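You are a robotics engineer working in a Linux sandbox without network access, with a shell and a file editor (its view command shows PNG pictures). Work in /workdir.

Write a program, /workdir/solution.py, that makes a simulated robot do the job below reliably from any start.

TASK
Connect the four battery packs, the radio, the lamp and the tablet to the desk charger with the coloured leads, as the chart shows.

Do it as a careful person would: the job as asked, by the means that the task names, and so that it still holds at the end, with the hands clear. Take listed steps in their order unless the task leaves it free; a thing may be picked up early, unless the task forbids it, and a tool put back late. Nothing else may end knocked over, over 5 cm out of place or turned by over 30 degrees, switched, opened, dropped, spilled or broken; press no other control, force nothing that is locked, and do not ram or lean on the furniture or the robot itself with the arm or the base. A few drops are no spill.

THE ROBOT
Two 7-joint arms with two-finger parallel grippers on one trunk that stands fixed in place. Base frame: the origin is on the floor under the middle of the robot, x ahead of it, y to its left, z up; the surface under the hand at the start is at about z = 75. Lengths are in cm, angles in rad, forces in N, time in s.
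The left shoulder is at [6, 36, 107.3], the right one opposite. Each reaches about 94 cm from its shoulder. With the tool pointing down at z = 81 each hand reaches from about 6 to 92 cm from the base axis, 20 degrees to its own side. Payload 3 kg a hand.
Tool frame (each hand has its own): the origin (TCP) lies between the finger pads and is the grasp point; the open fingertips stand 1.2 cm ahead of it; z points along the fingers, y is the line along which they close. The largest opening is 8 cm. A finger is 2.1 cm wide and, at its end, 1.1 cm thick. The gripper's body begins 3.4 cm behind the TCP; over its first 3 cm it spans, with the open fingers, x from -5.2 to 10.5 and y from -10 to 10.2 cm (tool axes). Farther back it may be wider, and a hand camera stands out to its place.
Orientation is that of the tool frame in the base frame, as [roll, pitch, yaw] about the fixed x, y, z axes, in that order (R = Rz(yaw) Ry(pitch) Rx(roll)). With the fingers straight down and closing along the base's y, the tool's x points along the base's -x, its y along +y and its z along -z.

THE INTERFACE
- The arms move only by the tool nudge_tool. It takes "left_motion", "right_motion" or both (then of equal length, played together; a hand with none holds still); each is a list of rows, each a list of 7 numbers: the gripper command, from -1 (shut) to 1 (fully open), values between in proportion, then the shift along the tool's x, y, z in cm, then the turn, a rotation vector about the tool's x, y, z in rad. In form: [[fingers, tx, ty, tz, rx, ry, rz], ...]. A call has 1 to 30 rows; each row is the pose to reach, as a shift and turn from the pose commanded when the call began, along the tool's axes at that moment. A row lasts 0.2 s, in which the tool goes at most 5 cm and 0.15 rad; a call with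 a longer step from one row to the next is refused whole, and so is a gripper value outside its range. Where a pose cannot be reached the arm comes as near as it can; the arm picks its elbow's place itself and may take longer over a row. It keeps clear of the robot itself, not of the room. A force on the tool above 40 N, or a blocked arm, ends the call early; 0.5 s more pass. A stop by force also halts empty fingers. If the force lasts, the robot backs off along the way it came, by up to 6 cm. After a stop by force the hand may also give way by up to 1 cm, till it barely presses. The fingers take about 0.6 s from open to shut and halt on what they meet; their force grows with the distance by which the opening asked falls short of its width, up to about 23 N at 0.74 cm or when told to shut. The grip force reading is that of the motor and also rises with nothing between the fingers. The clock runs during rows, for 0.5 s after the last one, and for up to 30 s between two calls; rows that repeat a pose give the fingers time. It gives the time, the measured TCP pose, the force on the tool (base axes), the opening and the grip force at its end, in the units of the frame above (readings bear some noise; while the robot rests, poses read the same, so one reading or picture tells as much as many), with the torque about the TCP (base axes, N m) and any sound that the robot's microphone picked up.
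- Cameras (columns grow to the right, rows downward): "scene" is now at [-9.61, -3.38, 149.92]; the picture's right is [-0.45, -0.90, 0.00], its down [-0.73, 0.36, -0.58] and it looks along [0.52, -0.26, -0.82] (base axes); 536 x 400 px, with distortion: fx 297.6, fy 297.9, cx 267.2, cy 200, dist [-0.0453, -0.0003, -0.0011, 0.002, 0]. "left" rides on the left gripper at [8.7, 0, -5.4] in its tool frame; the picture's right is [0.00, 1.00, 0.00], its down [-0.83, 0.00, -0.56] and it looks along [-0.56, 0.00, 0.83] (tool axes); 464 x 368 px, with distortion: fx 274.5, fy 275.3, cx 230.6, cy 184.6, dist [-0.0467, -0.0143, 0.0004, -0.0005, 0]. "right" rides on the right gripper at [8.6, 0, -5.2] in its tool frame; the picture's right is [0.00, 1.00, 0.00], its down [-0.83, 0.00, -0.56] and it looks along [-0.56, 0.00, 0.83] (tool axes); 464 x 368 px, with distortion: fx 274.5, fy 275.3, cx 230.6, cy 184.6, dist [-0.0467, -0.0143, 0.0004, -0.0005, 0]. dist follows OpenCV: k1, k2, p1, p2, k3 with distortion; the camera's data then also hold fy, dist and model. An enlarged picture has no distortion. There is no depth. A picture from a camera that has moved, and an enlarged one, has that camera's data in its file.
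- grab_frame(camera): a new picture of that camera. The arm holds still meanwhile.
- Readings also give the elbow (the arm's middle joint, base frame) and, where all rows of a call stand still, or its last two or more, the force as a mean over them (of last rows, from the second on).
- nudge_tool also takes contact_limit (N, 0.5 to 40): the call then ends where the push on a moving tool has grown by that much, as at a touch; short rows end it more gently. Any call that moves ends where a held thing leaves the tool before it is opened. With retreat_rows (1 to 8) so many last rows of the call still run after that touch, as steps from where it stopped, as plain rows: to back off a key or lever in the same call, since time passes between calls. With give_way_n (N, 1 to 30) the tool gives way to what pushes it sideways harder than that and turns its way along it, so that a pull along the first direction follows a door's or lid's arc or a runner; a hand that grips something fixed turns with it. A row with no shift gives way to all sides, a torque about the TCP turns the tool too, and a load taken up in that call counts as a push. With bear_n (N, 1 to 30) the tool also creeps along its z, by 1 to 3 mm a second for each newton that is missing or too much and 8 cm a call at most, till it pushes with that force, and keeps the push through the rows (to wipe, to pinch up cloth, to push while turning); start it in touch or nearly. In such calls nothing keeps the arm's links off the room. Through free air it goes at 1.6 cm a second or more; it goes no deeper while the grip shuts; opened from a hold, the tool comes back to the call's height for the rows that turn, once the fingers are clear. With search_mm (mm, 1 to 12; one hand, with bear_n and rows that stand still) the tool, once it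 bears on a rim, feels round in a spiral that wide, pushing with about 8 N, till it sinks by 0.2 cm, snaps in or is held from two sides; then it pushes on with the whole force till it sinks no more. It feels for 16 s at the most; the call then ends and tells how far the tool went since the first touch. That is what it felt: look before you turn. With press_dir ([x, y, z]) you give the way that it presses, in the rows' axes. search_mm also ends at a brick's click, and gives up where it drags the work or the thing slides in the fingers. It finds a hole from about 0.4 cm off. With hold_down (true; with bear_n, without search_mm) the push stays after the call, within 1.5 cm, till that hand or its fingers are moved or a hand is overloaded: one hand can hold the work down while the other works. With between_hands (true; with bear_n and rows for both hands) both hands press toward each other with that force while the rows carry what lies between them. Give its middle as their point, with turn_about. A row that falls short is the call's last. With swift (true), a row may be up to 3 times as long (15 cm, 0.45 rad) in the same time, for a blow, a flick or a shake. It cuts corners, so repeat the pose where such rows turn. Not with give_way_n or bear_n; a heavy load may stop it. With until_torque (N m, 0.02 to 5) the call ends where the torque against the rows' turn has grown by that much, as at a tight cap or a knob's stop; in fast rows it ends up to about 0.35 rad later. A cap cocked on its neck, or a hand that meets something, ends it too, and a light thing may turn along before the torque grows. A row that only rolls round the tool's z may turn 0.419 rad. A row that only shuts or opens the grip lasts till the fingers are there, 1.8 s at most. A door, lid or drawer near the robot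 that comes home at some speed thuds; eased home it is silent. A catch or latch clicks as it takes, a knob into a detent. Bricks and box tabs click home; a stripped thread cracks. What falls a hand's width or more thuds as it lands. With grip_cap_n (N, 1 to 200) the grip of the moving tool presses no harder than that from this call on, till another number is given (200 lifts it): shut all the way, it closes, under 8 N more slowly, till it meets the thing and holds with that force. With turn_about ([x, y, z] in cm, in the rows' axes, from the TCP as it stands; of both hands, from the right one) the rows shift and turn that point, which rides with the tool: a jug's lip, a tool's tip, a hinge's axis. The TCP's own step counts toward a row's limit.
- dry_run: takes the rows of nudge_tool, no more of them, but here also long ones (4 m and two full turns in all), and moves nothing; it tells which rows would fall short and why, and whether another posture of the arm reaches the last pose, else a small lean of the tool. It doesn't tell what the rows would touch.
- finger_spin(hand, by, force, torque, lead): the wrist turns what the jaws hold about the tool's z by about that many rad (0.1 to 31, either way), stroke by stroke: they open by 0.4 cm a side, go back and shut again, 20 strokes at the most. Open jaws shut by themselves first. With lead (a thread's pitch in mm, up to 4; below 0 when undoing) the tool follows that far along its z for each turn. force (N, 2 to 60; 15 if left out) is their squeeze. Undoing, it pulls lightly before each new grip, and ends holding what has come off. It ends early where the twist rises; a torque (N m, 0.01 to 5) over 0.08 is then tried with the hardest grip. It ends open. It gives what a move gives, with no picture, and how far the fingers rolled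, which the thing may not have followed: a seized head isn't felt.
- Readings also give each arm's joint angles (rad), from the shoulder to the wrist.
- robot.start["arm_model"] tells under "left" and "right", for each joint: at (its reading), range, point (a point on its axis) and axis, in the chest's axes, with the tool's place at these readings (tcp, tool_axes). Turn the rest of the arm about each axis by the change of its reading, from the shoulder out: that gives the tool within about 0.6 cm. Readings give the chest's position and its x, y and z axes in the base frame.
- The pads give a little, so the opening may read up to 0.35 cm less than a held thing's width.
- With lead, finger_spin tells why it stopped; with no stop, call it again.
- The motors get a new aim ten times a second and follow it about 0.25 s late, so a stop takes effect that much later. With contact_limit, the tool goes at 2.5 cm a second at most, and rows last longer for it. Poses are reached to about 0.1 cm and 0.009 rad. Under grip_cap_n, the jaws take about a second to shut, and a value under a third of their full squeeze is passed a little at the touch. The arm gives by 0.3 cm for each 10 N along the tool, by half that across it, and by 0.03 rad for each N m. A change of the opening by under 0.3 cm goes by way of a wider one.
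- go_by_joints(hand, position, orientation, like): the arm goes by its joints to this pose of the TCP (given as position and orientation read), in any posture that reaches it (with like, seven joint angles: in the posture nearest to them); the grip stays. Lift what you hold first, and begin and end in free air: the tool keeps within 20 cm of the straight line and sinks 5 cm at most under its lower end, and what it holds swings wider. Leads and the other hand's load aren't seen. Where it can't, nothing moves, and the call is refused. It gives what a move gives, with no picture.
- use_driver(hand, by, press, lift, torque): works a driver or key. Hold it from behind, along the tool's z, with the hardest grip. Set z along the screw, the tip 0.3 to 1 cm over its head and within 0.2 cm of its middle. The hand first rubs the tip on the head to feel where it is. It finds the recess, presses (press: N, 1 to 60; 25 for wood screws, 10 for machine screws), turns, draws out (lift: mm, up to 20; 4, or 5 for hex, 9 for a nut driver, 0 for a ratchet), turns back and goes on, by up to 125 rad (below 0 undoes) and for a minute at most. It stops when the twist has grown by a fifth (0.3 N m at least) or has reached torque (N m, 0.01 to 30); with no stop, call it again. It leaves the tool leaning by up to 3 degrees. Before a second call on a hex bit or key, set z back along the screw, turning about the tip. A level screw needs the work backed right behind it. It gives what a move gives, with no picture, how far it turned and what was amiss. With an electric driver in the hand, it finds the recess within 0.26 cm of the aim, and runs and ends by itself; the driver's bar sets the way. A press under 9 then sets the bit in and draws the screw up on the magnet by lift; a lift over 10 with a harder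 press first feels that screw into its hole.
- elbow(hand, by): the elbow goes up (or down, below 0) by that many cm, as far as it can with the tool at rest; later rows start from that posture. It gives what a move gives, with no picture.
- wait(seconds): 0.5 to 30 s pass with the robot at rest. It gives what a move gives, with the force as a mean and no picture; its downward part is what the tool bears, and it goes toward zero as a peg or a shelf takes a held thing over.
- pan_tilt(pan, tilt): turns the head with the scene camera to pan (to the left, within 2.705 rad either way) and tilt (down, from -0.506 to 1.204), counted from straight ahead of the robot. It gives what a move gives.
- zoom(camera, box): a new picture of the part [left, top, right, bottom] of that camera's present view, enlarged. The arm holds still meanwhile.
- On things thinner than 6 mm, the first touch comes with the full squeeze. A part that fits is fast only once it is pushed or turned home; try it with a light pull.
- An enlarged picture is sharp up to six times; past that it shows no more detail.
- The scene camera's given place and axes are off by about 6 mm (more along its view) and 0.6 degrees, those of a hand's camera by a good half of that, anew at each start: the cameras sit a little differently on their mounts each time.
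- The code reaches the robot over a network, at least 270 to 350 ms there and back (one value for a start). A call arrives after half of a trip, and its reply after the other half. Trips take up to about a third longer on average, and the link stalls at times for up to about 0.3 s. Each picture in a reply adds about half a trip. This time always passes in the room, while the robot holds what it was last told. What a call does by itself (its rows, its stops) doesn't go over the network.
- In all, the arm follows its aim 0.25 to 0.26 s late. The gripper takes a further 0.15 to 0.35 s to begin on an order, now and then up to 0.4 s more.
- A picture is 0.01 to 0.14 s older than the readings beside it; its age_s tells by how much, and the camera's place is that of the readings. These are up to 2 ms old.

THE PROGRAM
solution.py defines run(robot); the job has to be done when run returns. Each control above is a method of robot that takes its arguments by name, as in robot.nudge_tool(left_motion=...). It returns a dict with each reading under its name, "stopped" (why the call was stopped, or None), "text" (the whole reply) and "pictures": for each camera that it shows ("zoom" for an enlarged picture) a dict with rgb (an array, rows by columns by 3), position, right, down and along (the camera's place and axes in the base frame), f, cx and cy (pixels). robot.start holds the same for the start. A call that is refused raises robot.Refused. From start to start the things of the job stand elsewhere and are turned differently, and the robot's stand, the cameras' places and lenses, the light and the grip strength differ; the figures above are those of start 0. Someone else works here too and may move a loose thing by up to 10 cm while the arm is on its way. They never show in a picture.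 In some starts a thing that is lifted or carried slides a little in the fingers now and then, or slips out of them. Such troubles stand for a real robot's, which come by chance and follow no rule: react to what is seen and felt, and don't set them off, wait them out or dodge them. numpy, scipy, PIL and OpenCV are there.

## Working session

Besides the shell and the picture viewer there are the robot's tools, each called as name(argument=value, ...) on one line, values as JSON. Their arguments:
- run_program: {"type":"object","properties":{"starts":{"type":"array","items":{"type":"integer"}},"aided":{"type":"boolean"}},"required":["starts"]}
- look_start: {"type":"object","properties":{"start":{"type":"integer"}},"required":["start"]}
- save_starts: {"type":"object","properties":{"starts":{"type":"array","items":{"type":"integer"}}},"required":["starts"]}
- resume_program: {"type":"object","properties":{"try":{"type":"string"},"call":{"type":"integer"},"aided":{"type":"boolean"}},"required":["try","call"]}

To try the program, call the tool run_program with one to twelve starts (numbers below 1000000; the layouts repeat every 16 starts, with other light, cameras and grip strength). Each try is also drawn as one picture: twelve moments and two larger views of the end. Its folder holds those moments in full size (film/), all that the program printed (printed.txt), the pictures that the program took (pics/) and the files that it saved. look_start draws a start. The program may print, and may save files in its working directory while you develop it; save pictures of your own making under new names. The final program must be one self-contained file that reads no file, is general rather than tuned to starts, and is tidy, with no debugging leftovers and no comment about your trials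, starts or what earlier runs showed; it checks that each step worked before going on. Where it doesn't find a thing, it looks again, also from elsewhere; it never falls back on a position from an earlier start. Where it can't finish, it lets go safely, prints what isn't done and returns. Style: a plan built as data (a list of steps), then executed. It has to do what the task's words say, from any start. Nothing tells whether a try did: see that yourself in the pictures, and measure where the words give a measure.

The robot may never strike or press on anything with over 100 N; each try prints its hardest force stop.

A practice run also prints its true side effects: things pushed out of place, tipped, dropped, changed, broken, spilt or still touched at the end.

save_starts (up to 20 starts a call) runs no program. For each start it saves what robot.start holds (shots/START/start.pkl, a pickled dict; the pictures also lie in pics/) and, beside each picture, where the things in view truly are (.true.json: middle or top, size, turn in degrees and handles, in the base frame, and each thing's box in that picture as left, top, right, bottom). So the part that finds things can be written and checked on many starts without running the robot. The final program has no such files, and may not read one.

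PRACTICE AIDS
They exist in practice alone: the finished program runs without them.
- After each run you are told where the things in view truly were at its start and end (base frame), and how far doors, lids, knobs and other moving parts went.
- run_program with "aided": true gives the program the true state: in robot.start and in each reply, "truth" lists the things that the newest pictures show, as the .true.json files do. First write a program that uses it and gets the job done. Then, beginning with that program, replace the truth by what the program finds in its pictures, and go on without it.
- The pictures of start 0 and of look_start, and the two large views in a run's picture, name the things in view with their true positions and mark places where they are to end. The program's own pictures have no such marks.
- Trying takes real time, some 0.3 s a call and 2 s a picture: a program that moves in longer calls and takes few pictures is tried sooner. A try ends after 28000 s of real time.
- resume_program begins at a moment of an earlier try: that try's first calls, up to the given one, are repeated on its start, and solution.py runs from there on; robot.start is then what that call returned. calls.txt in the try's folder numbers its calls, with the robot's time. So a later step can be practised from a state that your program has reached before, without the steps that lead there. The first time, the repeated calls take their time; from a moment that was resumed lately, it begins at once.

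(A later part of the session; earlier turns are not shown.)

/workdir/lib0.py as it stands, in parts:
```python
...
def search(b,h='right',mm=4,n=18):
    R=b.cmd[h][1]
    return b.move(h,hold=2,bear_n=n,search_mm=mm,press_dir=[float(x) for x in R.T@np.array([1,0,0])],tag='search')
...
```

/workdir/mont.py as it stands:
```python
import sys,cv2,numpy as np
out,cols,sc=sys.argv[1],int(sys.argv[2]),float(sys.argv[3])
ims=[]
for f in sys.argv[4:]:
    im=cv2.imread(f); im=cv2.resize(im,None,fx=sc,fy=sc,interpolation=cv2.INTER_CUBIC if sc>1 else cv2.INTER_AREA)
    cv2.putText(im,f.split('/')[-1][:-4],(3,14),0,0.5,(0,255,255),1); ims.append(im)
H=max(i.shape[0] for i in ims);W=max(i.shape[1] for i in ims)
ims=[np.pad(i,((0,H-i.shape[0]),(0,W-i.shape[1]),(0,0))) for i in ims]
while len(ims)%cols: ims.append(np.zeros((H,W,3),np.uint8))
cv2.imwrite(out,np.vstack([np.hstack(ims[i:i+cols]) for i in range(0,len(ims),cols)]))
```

```bash
cd /workdir; python3 mont.py view/a.png 4 1.0 $(ls runs/009_start13/pics/*.png | tail -12); python3 - <<'EOF'
import pickle,cv2,numpy as np
ims=[]
for s,n in [(2,'top2'),(5,'top0'),(7,'top0'),(8,'top1'),(10,'top0'),(14,'top0'),(8,'top2'),(10,'top1'),(0,'over'),(5,'over'),(7,'chart'),(14,'chart')]:
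    im=list(pickle.load(open(f'runs/009_start{s}/{n}.pkl','rb'))['pictures'].values())[0]['rgb'][...,::-1].copy(); cv2.putText(im,f'{s} {n}',(3,14),0,.5,(0,255,255)); ims.append(im)
cv2.imwrite('view/b.png',np.vstack([np.hstack(ims[i:i+4]) for i in (0,4,8)]))
EOF
```

```text
(no output)
```

View /workdir/view/a.png

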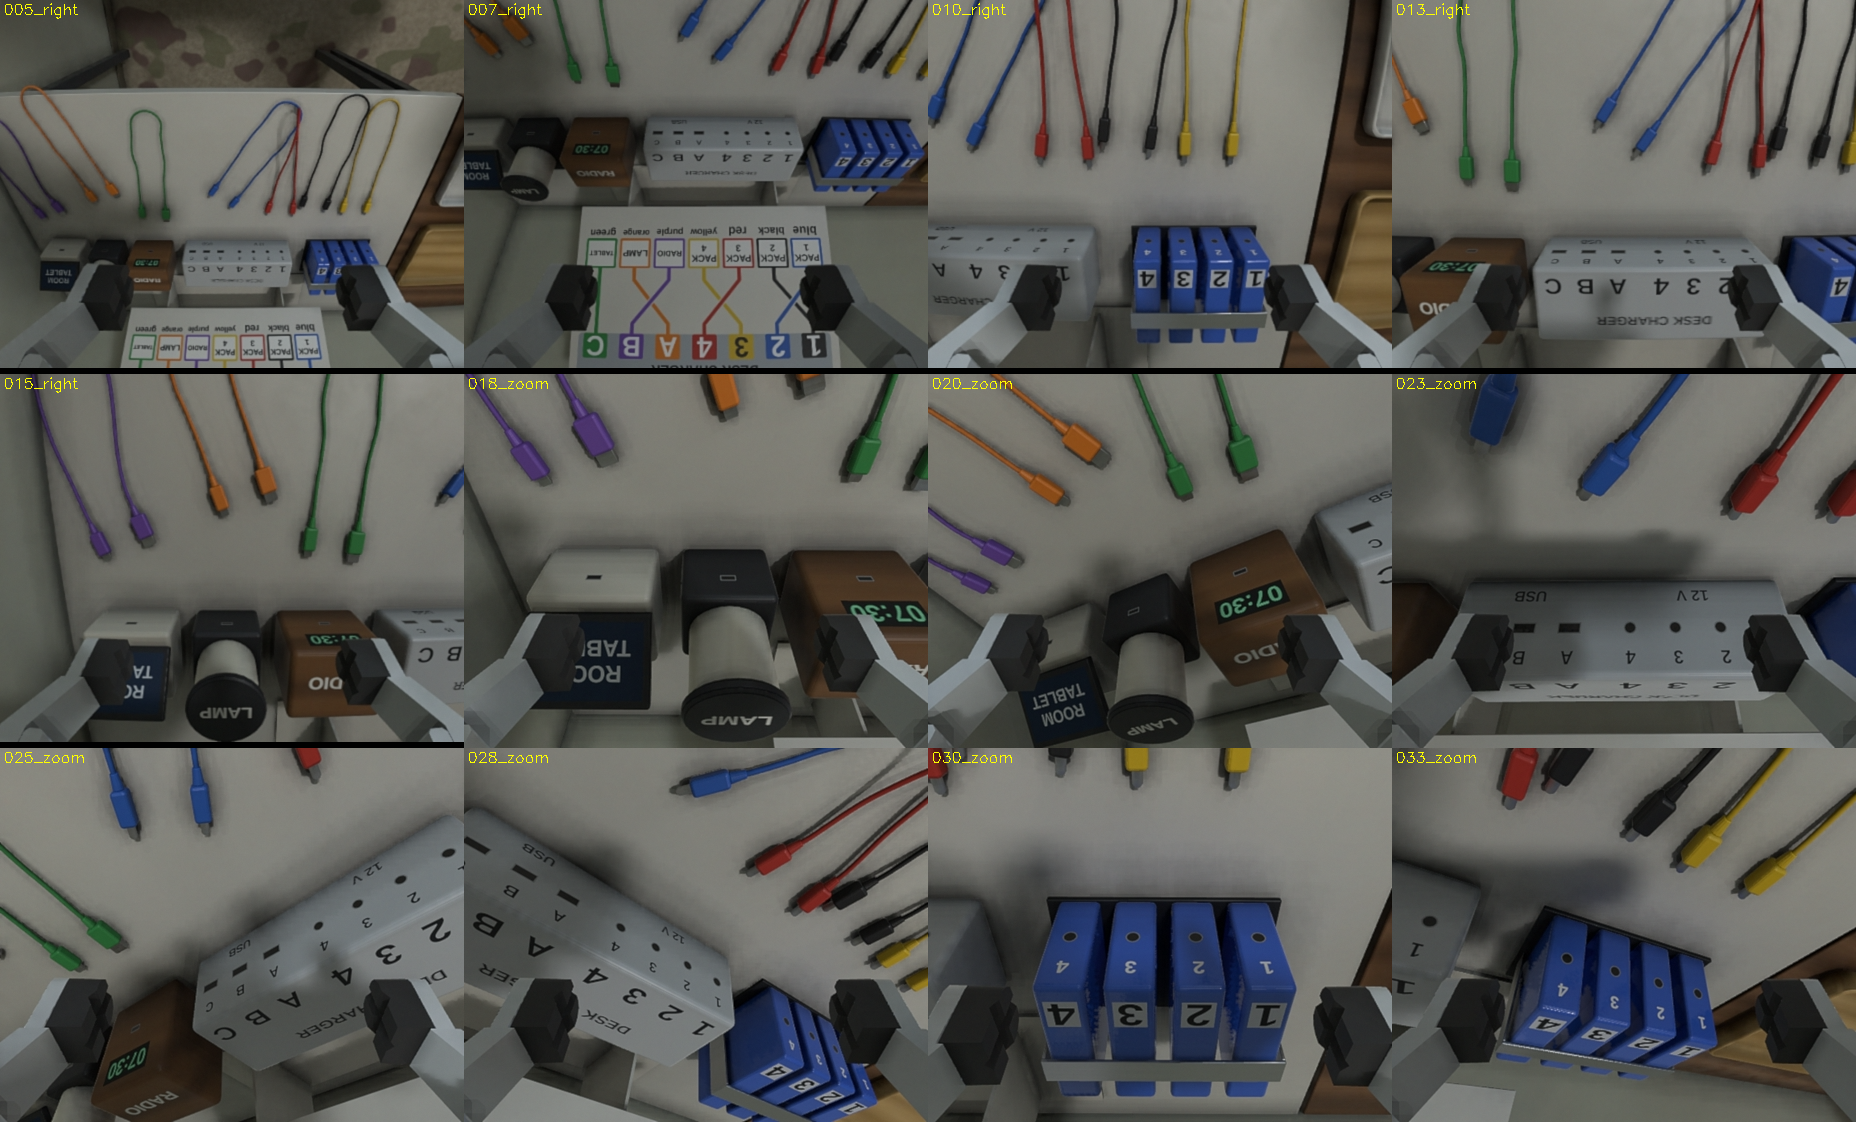

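View /workdir/view/b.png

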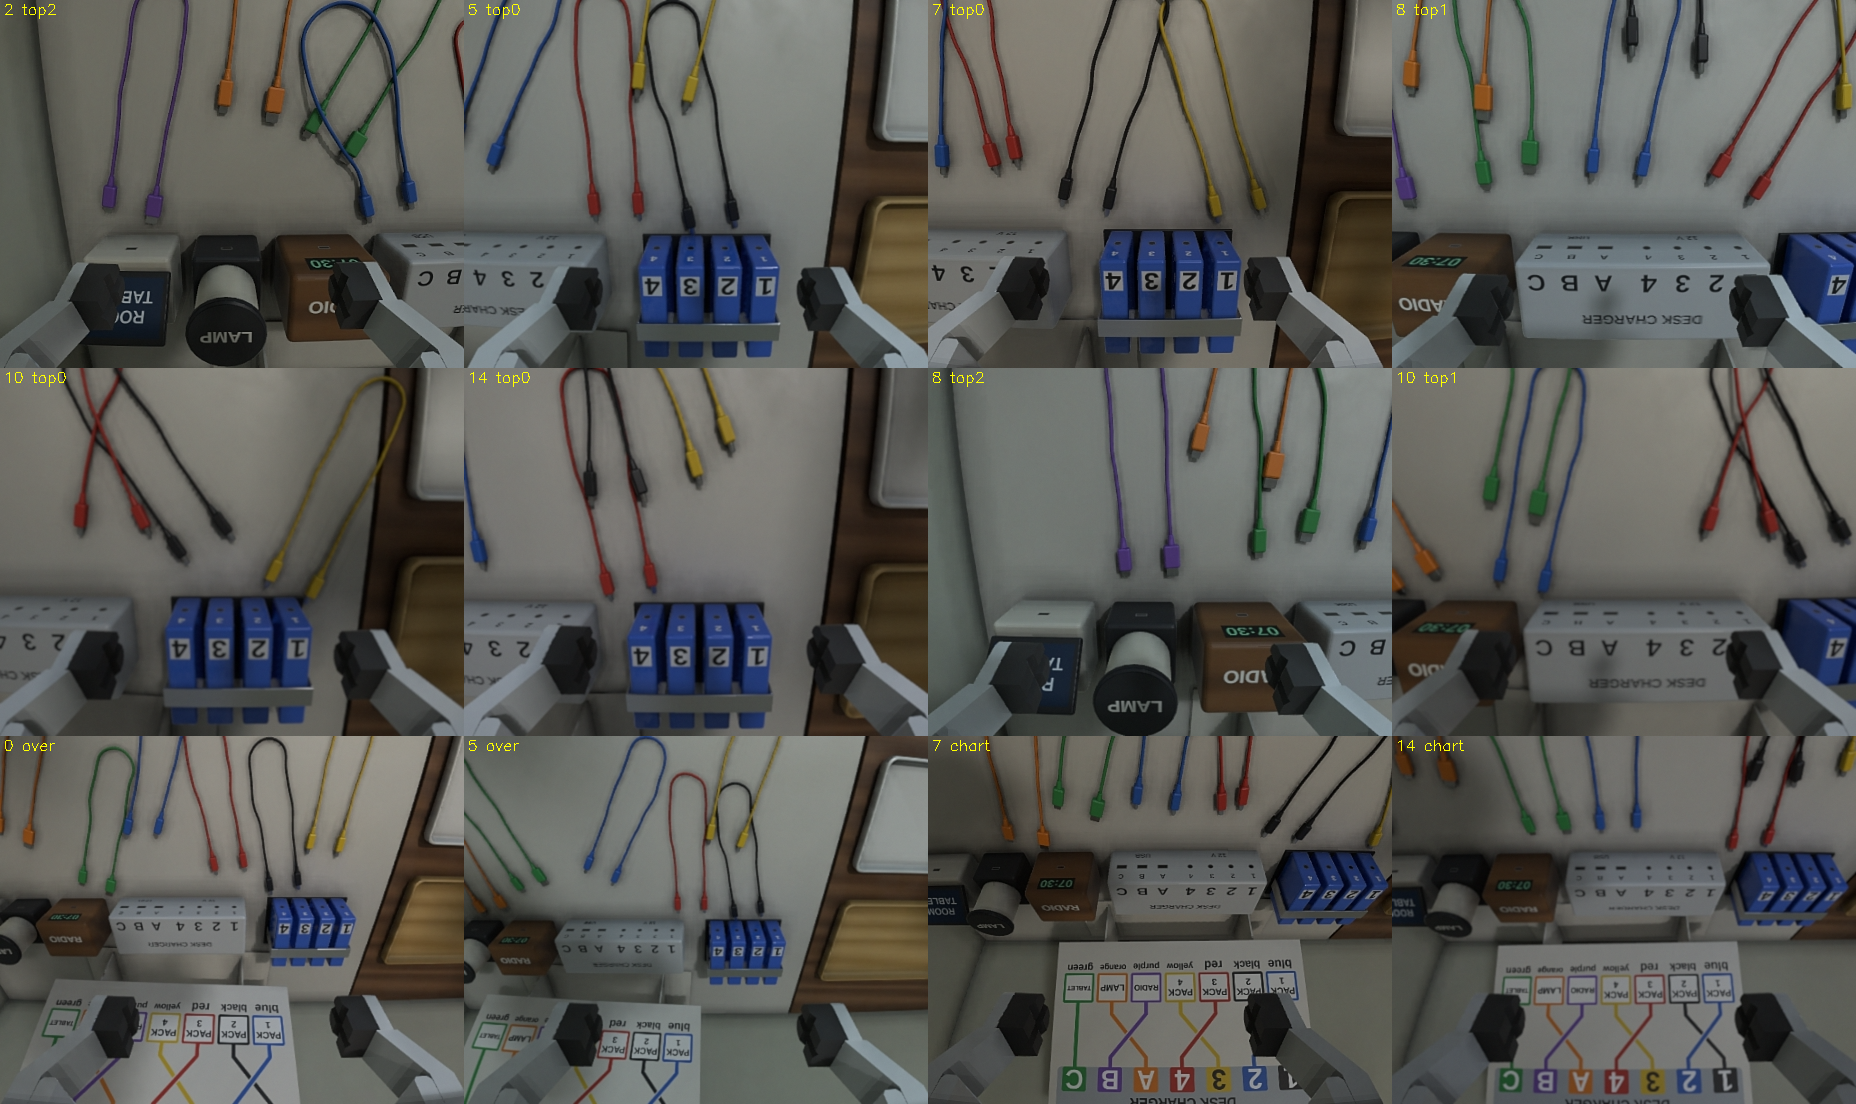

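```bash
cd /workdir; mkdir -p src; cat > src/10_view.py <<'EOF'
# ---------------------------------------------------------------- pictures

class View:
    """A picture with its camera; `mount` corrects the camera's given place and axes."""

    def __init__(self, picture, mount=None):
        self.picture = picture
        self.rgb = np.asarray(picture["rgb"], np.float32)
        self.focal = np.array([picture["f"], picture.get("fy", picture["f"])], float)
        self.centre = np.array([picture["cx"], picture["cy"]], float)
        dist = picture.get("dist")
        self.dist = np.zeros(5) if dist is None else np.asarray(dist, float)
        self.set_mount(np.zeros(6) if mount is None else mount)

    def set_mount(self, mount):
        axes = np.array([self.picture[k] for k in ("right", "down", "along")], float).T
        self.position = np.asarray(self.picture["position"], float) + axes @ mount[:3]
        self.axes = axes @ Rotation.from_rotvec(mount[3:6]).as_matrix()

    def project(self, points):
        q = (np.asarray(points, float) - self.position) @ self.axes
        depth = np.maximum(q[..., 2], 0.5)
        x, y = q[..., 0] / depth, q[..., 1] / depth
        k1, k2, p1, p2, k3 = self.dist
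        r2 = np.minimum(x * x + y * y, 1.6)
        gain = 1 + r2 * (k1 + r2 * (k2 + r2 * k3))
        xd = x * gain + 2 * p1 * x * y + p2 * (r2 + 2 * x * x)
        yd = y * gain + 2 * p2 * x * y + p1 * (r2 + 2 * y * y)
        return np.stack([xd, yd], -1) * self.focal + self.centre

    def rays(self, pixels):
        matrix = np.array([[self.focal[0], 0, self.centre[0]], [0, self.focal[1], self.centre[1]], [0, 0, 1]])
        xy = cv2.undistortPoints(np.asarray(pixels, float).reshape(-1, 1, 2), matrix, self.dist)[:, 0]
        return np.c_[xy, np.ones(len(xy))] @ self.axes.T

    def on_plane(self, pixels, axis, value):
        """Where the pixels' rays meet the plane `coordinate[axis] == value`."""
        rays = self.rays(pixels)
        return self.position + rays * ((value - self.position[axis]) / rays[:, axis])[:, None]

    def sample(self, points, image=None):
        """The picture (or an image of its size) at a grid of points, and which of them are in it."""
        image = self.rgb if image is None else image
        uv = self.project(points).astype(np.float32)
        height, width = image.shape[:2]
        inside = (uv[..., 0] >= 0) & (uv[..., 0] <= width - 1) & (uv[..., 1] >= 0) & (uv[..., 1] <= height - 1)
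        return cv2.remap(image, uv[..., 0], uv[..., 1], cv2.INTER_LINEAR, borderMode=cv2.BORDER_REPLICATE), inside


def grid(xs, ys, zs):
    """Points of an axis-parallel plane: one argument is a number, the other two are ranges."""
    return np.squeeze(np.stack(np.meshgrid(xs, ys, zs, indexing="ij"), -1))


def peaks(score, floor, size):
    rows, cols = np.nonzero((score == ndimage.maximum_filter(score, size)) & (score > floor))
    return sorted(zip(rows, cols), key=lambda at: -score[at])
EOF
cat > sock.py <<'EOF'
import numpy as np,cv2,pickle,sys
from scipy import ndimage
from scipy.optimize import least_squares
from scipy.spatial.transform import Rotation
exec(open('src/10_view.py').read())
np.set_printoptions(precision=3,suppress=True,linewidth=200)
def L(s,n,run='009'): return list(pickle.load(open(f'runs/{run}_start{s}/{n}.pkl','rb'))['pictures'].values())[0]
import re
def rough(s): return [float(x) for x in re.search('ROUGH (\S+) (\S+)',open(f'runs/009_start{s}/printed.txt').read()).groups()]
if __name__=='__main__':
    ims=[]
    for s in (0,10,13):
        X,Y=rough(s)
        for n in (0,2,4,5):
            v=View(L(s,f'sock{n}')); yc=Y+{0:-50,2:-22,4:-18,5:0}[n]
            im,ok=v.sample(grid(X,np.arange(yc-13,yc+13,.02),np.arange(77.6,79.4,.02)))
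            ims.append(np.transpose(im*ok[...,None],(1,0,2))[::-1,::-1,::-1])
    cv2.imwrite('view/a.png',np.clip(np.vstack(ims)*1.8,0,255))
EOF
python3 sock.py
```

```text
/workdir/sock.py:9: SyntaxWarning: invalid escape sequence '\S'
  def rough(s): return [float(x) for x in re.search('ROUGH (\S+) (\S+)',open(f'runs/009_start{s}/printed.txt').read()).groups()]
[ WARN:0@2.087] global loadsave.cpp:1063 imwrite_ Unsupported depth image for selected encoder is fallbacked to CV_8U.
```

View /workdir/view/a.png

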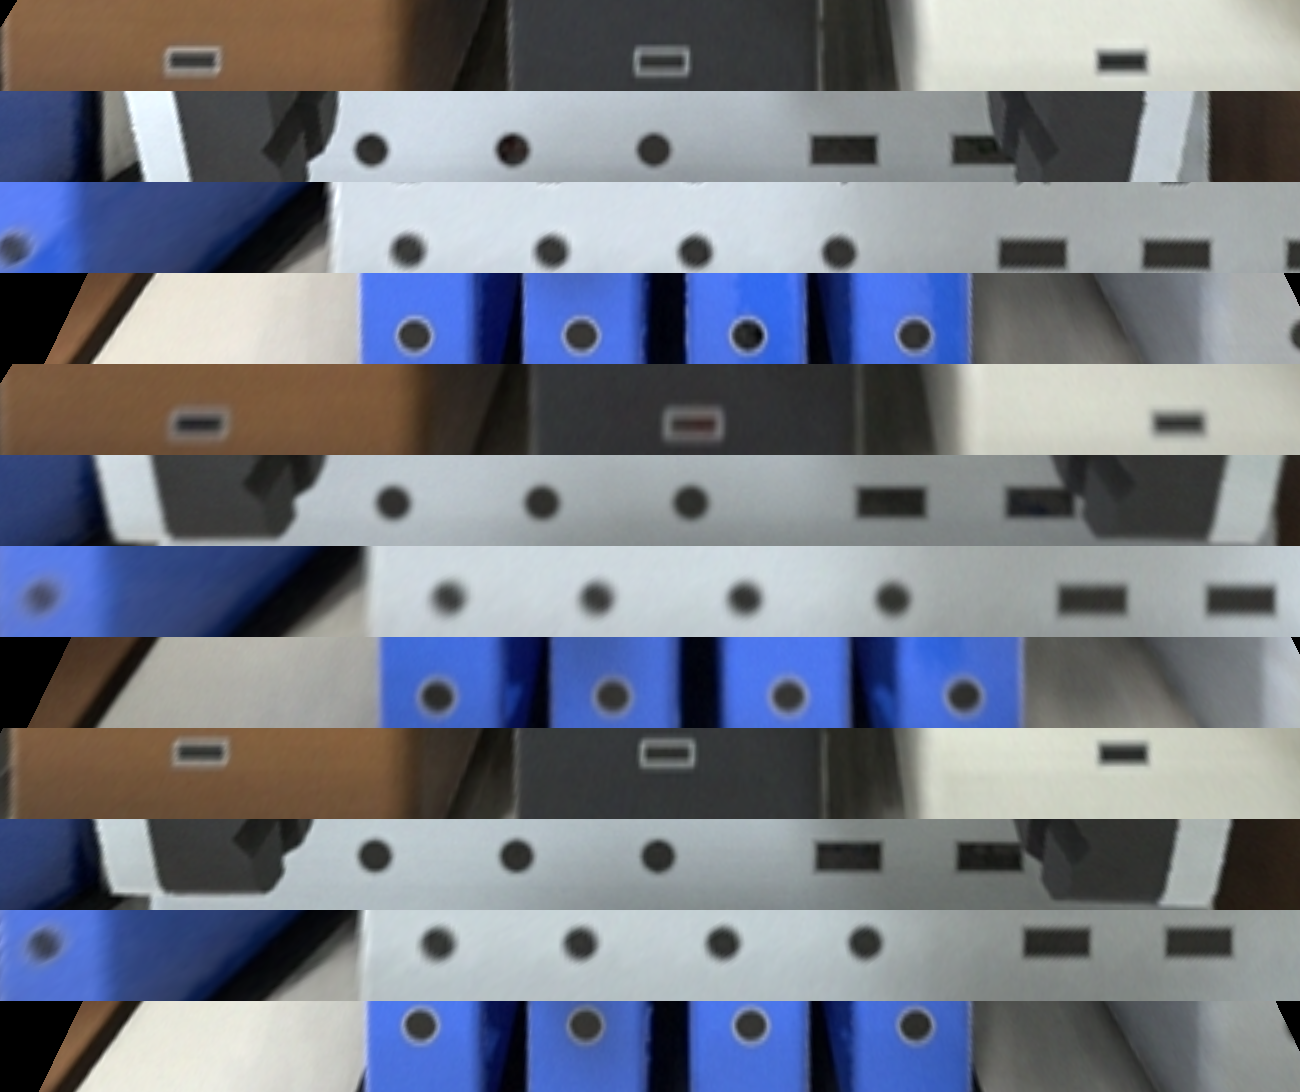

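```bash
cd /workdir && ls -la && cat lib0.py && cat src/10_view.py && cat solution.py && cat sock.py && cat mont.py && ls runs runs/009_start0
```

```text
total 64
drwxr-xr-x  8 agent agent 4096 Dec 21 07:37 .
drwxr-xr-x 22 root  root  4096 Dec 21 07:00 ..
-rw-r--r--  1 agent agent 1151 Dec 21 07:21 kin.py
-rw-r--r--  1 agent agent 4431 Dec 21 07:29 lib0.py
-rw-r--r--  1 agent agent  597 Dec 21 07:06 mont.py
drwxr-xr-x  2 agent agent 4096 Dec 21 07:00 pics
drwxr-xr-x 17 agent agent 4096 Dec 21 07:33 runs
drwxr-xr-x 18 agent agent 4096 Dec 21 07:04 shots
-rw-r--r--  1 agent agent  902 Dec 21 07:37 sock.py
-rw-r--r--  1 agent agent 5869 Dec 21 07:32 solution.py
drwxr-xr-x  2 agent agent 4096 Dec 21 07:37 src
drwxr-xr-x  3 agent agent 4096 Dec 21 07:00 start0
-rw-r--r--  1 agent agent  571 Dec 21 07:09 tri.py
drwxr-xr-x  2 agent agent 4096 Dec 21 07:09 view
import numpy as np, pickle, cv2, time
from scipy.spatial.transform import Rotation as Rot
np.set_printoptions(precision=3,suppress=True,linewidth=200)
def ori(yaw=0.,pitch=0.):
    """fingers down, leaning forward by pitch, heading yaw"""
    return Rot.from_euler('z',yaw).as_matrix()@Rot.from_euler('y',-pitch).as_matrix()@np.diag([-1.,1,-1])
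class B:
    def __init__(s,robot):
        s.r=robot; s.last=robot.start; s.n=0; s.t0=time.time()
        if 'left_position' not in s.last: s.last=robot.wait(seconds=0.5)
        s.g={h:s.last[h+'_grip_width']/4-1 if s.last[h+'_grasp_force']<3 else -1 for h in('left','right')}
        s.g={h:float(np.clip(v,-1,1)) for h,v in s.g.items()}
        s.cmd={h:s.pose(h) for h in('left','right')}
    def pose(s,h):
        return np.array(s.last[h+'_position']),Rot.from_euler('xyz',s.last[h+'_orientation']).as_matrix()
    def move(s,h,p=None,R=None,w=None,step=4.,hold=2,tag='',**kw):
        p0,R0=s.cmd[h]
        if R is None:R=R0
        if p is None:p=p0
        p=np.array(p,float)
        if w is not None:s.g[h]=w/4-1
        d=R0.T@(p-p0); rv=Rot.from_matrix(R0.T@R).as_rotvec()
        n=int(max(1,np.ceil(np.linalg.norm(d)/step),np.ceil(np.linalg.norm(rv)/0.13)))
        rows=[[s.g[h],*(d*k/n),*(rv*k/n)] for k in list(range(1,n+1))+[n]*hold]
        r=s.last=s.r.nudge_tool(**{h+'_motion':[[float(x) for x in r] for r in rows]},**kw)
        q,Q=s.pose(h)
        extra=[l for l in r['text'].split('\n') if not l.startswith(('left_','right_','chest','head','time_s')) and 'allow a turn' not in l]
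        print(f"{tag} {h[0]} t={r['time_s']} at",q,'err',q-p,Rot.from_matrix(Q@R.T).as_rotvec(),'F',r.get(h+'_mean force',r[h+'_contact_force']),'T',r[h+'_ft_torque'],'w',r[h+'_grip_width'],r[h+'_grasp_force'],'q',np.round(r[h+'_joint angles'],2).tolist(),(r['stopped'] or '')[:70],[e[:300] for e in extra if not e.startswith('stopped in')])
        s.cmd[h]=(p,R) if not r['stopped'] and 'out of reach' not in r['text'] and 'search_mm' not in kw else (q,Q)
        return r
    def rel(s,h,d,**kw): return s.move(h,s.cmd[h][0]+np.array(d,float),**kw)
    def save(s,r,name):
        pickle.dump(r,open(f'{name}.pkl','wb'))
    def grab(s,c,name):
        r=s.r.grab_frame(camera=c); s.save(r,name); return r
    def zoom(s,c,box,name):
        r=s.r.zoom(camera=c,box=box); s.save(r,name); return r
    def proj(b,h,P):
        p,R=b.pose(h)
        c=p+R@np.array([8.65,0,-5.3]); A=R@np.array([[0,1,0],[-.8268,0,-.5625],[-.5625,0,.8268]]).T
        q=A.T@(np.array(P)-c); return 230.6+274.5*q[0]/q[2],184.6+274.5*q[1]/q[2]
    def zat(b,h,P,k,name):
        u,v=b.proj(h,P); w,hh=232/k,184/k
        u=np.clip(u,w,464-w); v=np.clip(v,hh,368-hh)
        return b.zoom(h,[int(u-w),int(v-hh),int(u+w),int(v+hh)],name)
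def tr(r,key):
    T=r['truth']; T=T['things'] if isinstance(T,dict) else T
    for t in T:
        if key in t['name'] and 'plug' in t['name']: print('   ',{k:v for k,v in t.items() if k not in('box','size')})
def pick(b,P,yaw,th,back=0.5,w=3.2,h='right'):
    a=np.array([np.cos(yaw),np.sin(yaw),0]); P=np.array([P[0],P[1],75.5])-back*a
    b.move(h,P+[0,0,9],ori(yaw,th),w=w,tag='over')
    b.move(h,P+[0,0,2.0],step=1.5)
    b.move(h,P+[0,0,0.5],contact_limit=2,step=0.2,tag='down')
    b.rel(h,[0,0,0.1],step=.1)
    b.move(h,w=0,hold=4,tag='shut')
    z=b.pose(h)[0][2]
    b.rel(h,[-1,0,4],step=1)
    return z
def search(b,h='right',mm=4,n=18):
    R=b.cmd[h][1]
    return b.move(h,hold=2,bear_n=n,search_mm=mm,press_dir=[float(x) for x in R.T@np.array([1,0,0])],tag='search')
def find(b,name,near,h='right'):
    b.move(h,[near[0]+3,near[1],90],ori(0,-0.2),tag='look')
    r=b.zat(h,[near[0],near[1],75.5],1.6,'find')
    T=r['truth']; T=T['things'] if isinstance(T,dict) else T
    t=[t for t in T if t['name'].startswith(name)][0]; print(t)
    return t['centre'],np.radians(t['yaw']+90)
def plug(b,name,near,y,th=0.35,back=0.5,zs=78.55,h='right',wide=2.0):
    P,yaw=find(b,name,near)
    z=pick(b,P,yaw,th,back=back); dz=z-75.45
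    b.move(h,[52.6,y,zs+dz+2.5],ori(0,th),step=2)
    b.move(h,[52.8,y,zs+dz],step=.6,tag='pre')
    r=b.rel(h,[2.6,0,0],step=0.2,contact_limit=14,tag='push')
    if 'snap' not in r['text']: r=search(b)
    tr(b.zat(h,b.pose(h)[0],2.5,'a1'),name)
    b.zat('left',b.pose(h)[0]+[0,0,2],6,'a1')
    r=b.move(h,w=wide,hold=4,tag='open')
    r=b.rel(h,[-1,0,4],step=1,tag='up')
    tr(b.zat(h,[55.5,y,78.5],2,'a4'),'')
# ---------------------------------------------------------------- pictures

class View:
    """A picture with its camera; `mount` corrects the camera's given place and axes."""

    def __init__(self, picture, mount=None):
        self.picture = picture
        self.rgb = np.asarray(picture["rgb"], np.float32)
        self.focal = np.array([picture["f"], picture.get("fy", picture["f"])], float)
        self.centre = np.array([picture["cx"], picture["cy"]], float)
        dist = picture.get("dist")
        self.dist = np.zeros(5) if dist is None else np.asarray(dist, float)
        self.set_mount(np.zeros(6) if mount is None else mount)

    def set_mount(self, mount):
        axes = np.array([self.picture[k] for k in ("right", "down", "along")], float).T
        self.position = np.asarray(self.picture["position"], float) + axes @ mount[:3]
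        self.axes = axes @ Rotation.from_rotvec(mount[3:6]).as_matrix()

    def project(self, points):
        q = (np.asarray(points, float) - self.position) @ self.axes
        depth = np.maximum(q[..., 2], 0.5)
        x, y = q[..., 0] / depth, q[..., 1] / depth
        k1, k2, p1, p2, k3 = self.dist
        r2 = np.minimum(x * x + y * y, 1.6)
        gain = 1 + r2 * (k1 + r2 * (k2 + r2 * k3))
        xd = x * gain + 2 * p1 * x * y + p2 * (r2 + 2 * x * x)
        yd = y * gain + 2 * p2 * x * y + p1 * (r2 + 2 * y * y)
        return np.stack([xd, yd], -1) * self.focal + self.centre

    def rays(self, pixels):
        matrix = np.array([[self.focal[0], 0, self.centre[0]], [0, self.focal[1], self.centre[1]], [0, 0, 1]])
        xy = cv2.undistortPoints(np.asarray(pixels, float).reshape(-1, 1, 2), matrix, self.dist)[:, 0]
        return np.c_[xy, np.ones(len(xy))] @ self.axes.T

    def on_plane(self, pixels, axis, value):
        """Where the pixels' rays meet the plane `coordinate[axis] == value`."""
        rays = self.rays(pixels)
        return self.position + rays * ((value - self.position[axis]) / rays[:, axis])[:, None]

    def sample(self, points, image=None):
        """The picture (or an image of its size) at a grid of points, and which of them are in it."""
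        image = self.rgb if image is None else image
        uv = self.project(points).astype(np.float32)
        height, width = image.shape[:2]
        inside = (uv[..., 0] >= 0) & (uv[..., 0] <= width - 1) & (uv[..., 1] >= 0) & (uv[..., 1] <= height - 1)
        return cv2.remap(image, uv[..., 0], uv[..., 1], cv2.INTER_LINEAR, borderMode=cv2.BORDER_REPLICATE), inside


def grid(xs, ys, zs):
    """Points of an axis-parallel plane: one argument is a number, the other two are ranges."""
    return np.squeeze(np.stack(np.meshgrid(xs, ys, zs, indexing="ij"), -1))


def peaks(score, floor, size):
    rows, cols = np.nonzero((score == ndimage.maximum_filter(score, size)) & (score > floor))
    return sorted(zip(rows, cols), key=lambda at: -score[at])
import numpy as np, pickle, cv2, time
from scipy.spatial.transform import Rotation as Rot
np.set_printoptions(precision=3,suppress=True,linewidth=200)
def ori(yaw=0.,pitch=0.):
    """fingers down, leaning forward by pitch, heading yaw"""
    return Rot.from_euler('z',yaw).as_matrix()@Rot.from_euler('y',-pitch).as_matrix()@np.diag([-1.,1,-1])
class B:
    def __init__(s,robot):
        s.r=robot; s.last=robot.start; s.n=0; s.t0=time.time()
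        if 'left_position' not in s.last: s.last=robot.wait(seconds=0.5)
        s.g={h:s.last[h+'_grip_width']/4-1 if s.last[h+'_grasp_force']<3 else -1 for h in('left','right')}
        s.g={h:float(np.clip(v,-1,1)) for h,v in s.g.items()}
        s.cmd={h:s.pose(h) for h in('left','right')}
    def pose(s,h):
        return np.array(s.last[h+'_position']),Rot.from_euler('xyz',s.last[h+'_orientation']).as_matrix()
    def move(s,h,p=None,R=None,w=None,step=4.,hold=2,tag='',**kw):
        p0,R0=s.cmd[h]
        if R is None:R=R0
        if p is None:p=p0
        p=np.array(p,float)
        if w is not None:s.g[h]=w/4-1
        d=R0.T@(p-p0); rv=Rot.from_matrix(R0.T@R).as_rotvec()
        n=int(max(1,np.ceil(np.linalg.norm(d)/step),np.ceil(np.linalg.norm(rv)/0.13)))
        rows=[[s.g[h],*(d*k/n),*(rv*k/n)] for k in list(range(1,n+1))+[n]*hold]
        r=s.last=s.r.nudge_tool(**{h+'_motion':[[float(x) for x in r] for r in rows]},**kw)
        q,Q=s.pose(h)
        extra=[l for l in r['text'].split('\n') if not l.startswith(('left_','right_','chest','head','time_s')) and 'allow a turn' not in l]
        print(f"{tag} {h[0]} t={r['time_s']} at",q,'err',q-p,Rot.from_matrix(Q@R.T).as_rotvec(),'F',r.get(h+'_mean force',r[h+'_contact_force']),'T',r[h+'_ft_torque'],'w',r[h+'_grip_width'],r[h+'_grasp_force'],'q',np.round(r[h+'_joint angles'],2).tolist(),(r['stopped'] or '')[:70],[e[:300] for e in extra if not e.startswith('stopped in')])
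        s.cmd[h]=(p,R) if not r['stopped'] and 'out of reach' not in r['text'] and 'search_mm' not in kw else (q,Q)
        return r
    def rel(s,h,d,**kw): return s.move(h,s.cmd[h][0]+np.array(d,float),**kw)
    def save(s,r,name):
        pickle.dump(r,open(f'{name}.pkl','wb'))
    def grab(s,c,name):
        r=s.r.grab_frame(camera=c); s.save(r,name); return r
    def zoom(s,c,box,name):
        r=s.r.zoom(camera=c,box=box); s.save(r,name); return r
    def proj(b,h,P):
        p,R=b.pose(h)
        c=p+R@np.array([8.65,0,-5.3]); A=R@np.array([[0,1,0],[-.8268,0,-.5625],[-.5625,0,.8268]]).T
        q=A.T@(np.array(P)-c); return 230.6+274.5*q[0]/q[2],184.6+274.5*q[1]/q[2]
    def zat(b,h,P,k,name):
        u,v=b.proj(h,P); w,hh=232/k,184/k
        u=np.clip(u,w,464-w); v=np.clip(v,hh,368-hh)
        return b.zoom(h,[int(u-w),int(v-hh),int(u+w),int(v+hh)],name)
def tr(r,key):
    T=r['truth']; T=T['things'] if isinstance(T,dict) else T
    for t in T:
        if key in t['name'] and 'plug' in t['name']: print('   ',{k:v for k,v in t.items() if k not in('box','size')})
def pick(b,P,yaw,th,back=0.5,w=3.2,h='right'):
    a=np.array([np.cos(yaw),np.sin(yaw),0]); P=np.array([P[0],P[1],75.5])-back*a
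    b.move(h,P+[0,0,9],ori(yaw,th),w=w,tag='over')
    b.move(h,P+[0,0,2.0],step=1.5)
    b.move(h,P+[0,0,0.5],contact_limit=2,step=0.2,tag='down')
    b.rel(h,[0,0,0.1],step=.1)
    b.move(h,w=0,hold=4,tag='shut')
    z=b.pose(h)[0][2]
    b.rel(h,[-1,0,4],step=1)
    return z
def search(b,h='right',mm=4,n=18):
    R=b.cmd[h][1]
    return b.move(h,hold=2,bear_n=n,search_mm=mm,press_dir=[float(x) for x in R.T@np.array([1,0,0])],tag='search')
def find(b,name,near,h='right'):
    b.move(h,[near[0]+3,near[1],90],ori(0,-0.2),tag='look')
    r=b.zat(h,[near[0],near[1],75.5],1.6,'find')
    T=r['truth']; T=T['things'] if isinstance(T,dict) else T
    t=[t for t in T if t['name'].startswith(name)][0]; print(t)
    return t['centre'],np.radians(t['yaw']+90)
def plug(b,name,near,y,th=0.35,back=0.5,zs=78.55,h='right',wide=2.0):
    P,yaw=find(b,name,near)
    z=pick(b,P,yaw,th,back=back); dz=z-75.45
    b.move(h,[52.6,y,zs+dz+2.5],ori(0,th),step=2)
    b.move(h,[52.8,y,zs+dz],step=.6,tag='pre')
    r=b.rel(h,[2.6,0,0],step=0.2,contact_limit=14,tag='push')
    if 'snap' not in r['text']: r=search(b)
    tr(b.zat(h,b.pose(h)[0],2.5,'a1'),name)
    b.zat('left',b.pose(h)[0]+[0,0,2],6,'a1')
    r=b.move(h,w=wide,hold=4,tag='open')
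    r=b.rel(h,[-1,0,4],step=1,tag='up')
    tr(b.zat(h,[55.5,y,78.5],2,'a4'),'')
def rough(p):
    im=p['rgb'].astype(float); r,g,bl=im[...,0],im[...,1],im[...,2]
    m=((bl>1.5*r)&(bl>1.3*g)&(bl>35)).astype(np.uint8)
    m=cv2.morphologyEx(m,cv2.MORPH_OPEN,np.ones((3,3)))
    m=cv2.morphologyEx(m,cv2.MORPH_CLOSE,np.ones((9,9)))
    n,lab,st,cen=cv2.connectedComponentsWithStats(m)
    k=1+np.argmax(st[1:,4]); v,u=np.nonzero(lab==k)
    xy=cv2.undistortPoints(np.c_[u,v].astype(float)[:,None],np.array([[p['f'],0,p['cx']],[0,p['fy'],p['cy']],[0,0,1]]),p['dist'])[:,0]
    d=p['along']+xy[:,:1]*p['right']+xy[:,1:]*p['down']
    P=p['position']+d*((75.5-p['position'][2])/d[:,2])[:,None]
    x=np.percentile(P[:,0],3); f=P[P[:,0]<x+2.5]
    return x-0.3,(np.percentile(f[:,1],3)+np.percentile(f[:,1],97))/2
def run(robot):
    b=B(robot); h='right'
    b.move('left',[38,0+b.pose('left')[0][1],110],ori())
    b.move('left',[30,48,108],ori())
    b.move(h,[42,-15,112],ori(0,0))
    p=b.grab(h,'over')['pictures'][h]
    X,Y=rough(p); print('ROUGH',X,Y); Y+=1.4
    b.move(h,[X-18,Y-28,104],ori(0,0.4)); b.grab(h,'chart')
    for i,y in enumerate([-3,-27,-51]):
        b.move(h,[X-6,Y+y,95],ori(0,-0.35)); b.grab(h,f'top{i}')
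    for i,(y,yaw,th,x,z,k) in enumerate([(-54,0,0,-6,89,1.2),(-44,-.5,0,-9,91,1.2),(-24,0,.3,-9,83,1.2),(-24,-.7,0,-8,90,1.3),(-24,.7,0,-8,90,1.3),(-2,0,0,-6,89,1.5),(-8,.5,0.2,-9,86,1.3)]):
        b.move(h,[X+x,Y+y,z],ori(yaw,th))
        b.zat(h,[X,Y+y-x*np.tan(yaw),78.5],k,f'sock{i}')
import numpy as np,cv2,pickle,sys
from scipy import ndimage
from scipy.optimize import least_squares
from scipy.spatial.transform import Rotation
exec(open('src/10_view.py').read())
np.set_printoptions(precision=3,suppress=True,linewidth=200)
def L(s,n,run='009'): return list(pickle.load(open(f'runs/{run}_start{s}/{n}.pkl','rb'))['pictures'].values())[0]
import re
def rough(s): return [float(x) for x in re.search('ROUGH (\S+) (\S+)',open(f'runs/009_start{s}/printed.txt').read()).groups()]
if __name__=='__main__':
    ims=[]
    for s in (0,10,13):
        X,Y=rough(s)
        for n in (0,2,4,5):
            v=View(L(s,f'sock{n}')); yc=Y+{0:-50,2:-22,4:-18,5:0}[n]
            im,ok=v.sample(grid(X,np.arange(yc-13,yc+13,.02),np.arange(77.6,79.4,.02)))
            ims.append(np.transpose(im*ok[...,None],(1,0,2))[::-1,::-1,::-1])
    cv2.imwrite('view/a.png',np.clip(np.vstack(ims)*1.8,0,255))
import sys,cv2,numpy as np
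out,cols,sc=sys.argv[1],int(sys.argv[2]),float(sys.argv[3])
ims=[]
for f in sys.argv[4:]:
    im=cv2.imread(f); im=cv2.resize(im,None,fx=sc,fy=sc,interpolation=cv2.INTER_CUBIC if sc>1 else cv2.INTER_AREA)
    cv2.putText(im,f.split('/')[-1][:-4],(3,14),0,0.5,(0,255,255),1); ims.append(im)
H=max(i.shape[0] for i in ims);W=max(i.shape[1] for i in ims)
ims=[np.pad(i,((0,H-i.shape[0]),(0,W-i.shape[1]),(0,0))) for i in ims]
while len(ims)%cols: ims.append(np.zeros((H,W,3),np.uint8))
cv2.imwrite(out,np.vstack([np.hstack(ims[i:i+cols]) for i in range(0,len(ims),cols)]))
runs:
002_start0
003_start0
004_start0
005_start0
006_start0
007_start0
008_start0
009_start0
009_start10
009_start13
009_start14
009_start2
009_start5
009_start7
009_start8

runs/009_start0:
calls.txt
chart.pkl
film
film.png
over.pkl
pics
printed.txt
sock0.pkl
sock1.pkl
sock2.pkl
sock3.pkl
sock4.pkl
sock5.pkl
sock6.pkl
solution.py
top0.pkl
top1.pkl
top2.pkl
```

View /workdir/start0/pics/000_scene.png

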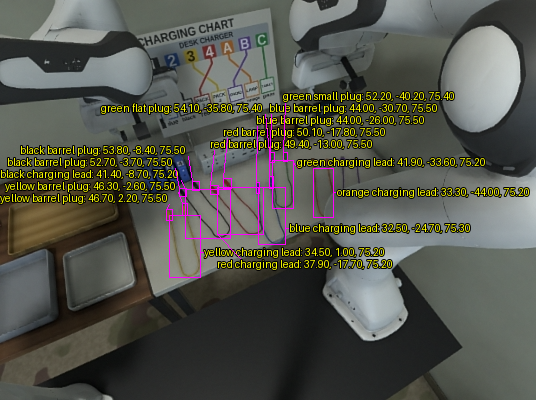

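```bash
cd /workdir && ls runs/009_start0/pics && python mont.py view/a.png 4 1.0 runs/009_start0/pics/0{0[1-9],1[0-9]}*right.png runs/009_start0/pics/*zoom.png 2>&1 | tail -1; cat runs/009_start0/calls.txt | cut -c1-200 | head -40
```

```text
000_left.json
000_left.png
000_right.json
000_right.png
000_scene.json
000_scene.png
005_right.json
005_right.png
008_right.json
008_right.png
010_right.json
010_right.png
013_right.json
013_right.png
015_right.json
015_right.png
018_zoom.json
018_zoom.png
020_zoom.json
020_zoom.png
023_zoom.json
023_zoom.png
025_zoom.json
025_zoom.png
028_zoom.json
028_zoom.png
030_zoom.json
030_zoom.png
033_zoom.json
033_zoom.png
1 1.8 s nudge_tool
2 5.6 s nudge_tool
3 8.4 s nudge_tool
4 8.8 s grab_frame
5 11.0 s nudge_tool
6 11.3 s grab_frame
7 14.3 s nudge_tool
8 14.6 s grab_frame
9 17.2 s nudge_tool
10 17.6 s grab_frame
11 20.2 s nudge_tool
12 20.5 s grab_frame
13 22.5 s nudge_tool
14 22.8 s zoom
15 24.9 s nudge_tool
16 25.3 s zoom
17 27.9 s nudge_tool
18 28.2 s zoom
19 30.8 s nudge_tool
20 31.2 s zoom
21 34.9 s nudge_tool
22 35.3 s zoom
23 37.9 s nudge_tool
24 38.2 s zoom
25 40.5 s nudge_tool
26 40.9 s zoom
```

```bash
cd /workdir && python mont.py view/a.png 4 1.0 runs/009_start0/pics/0{05,08,10,13,15}_right.png runs/009_start0/pics/*zoom.png
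```

```text
(no output)
```

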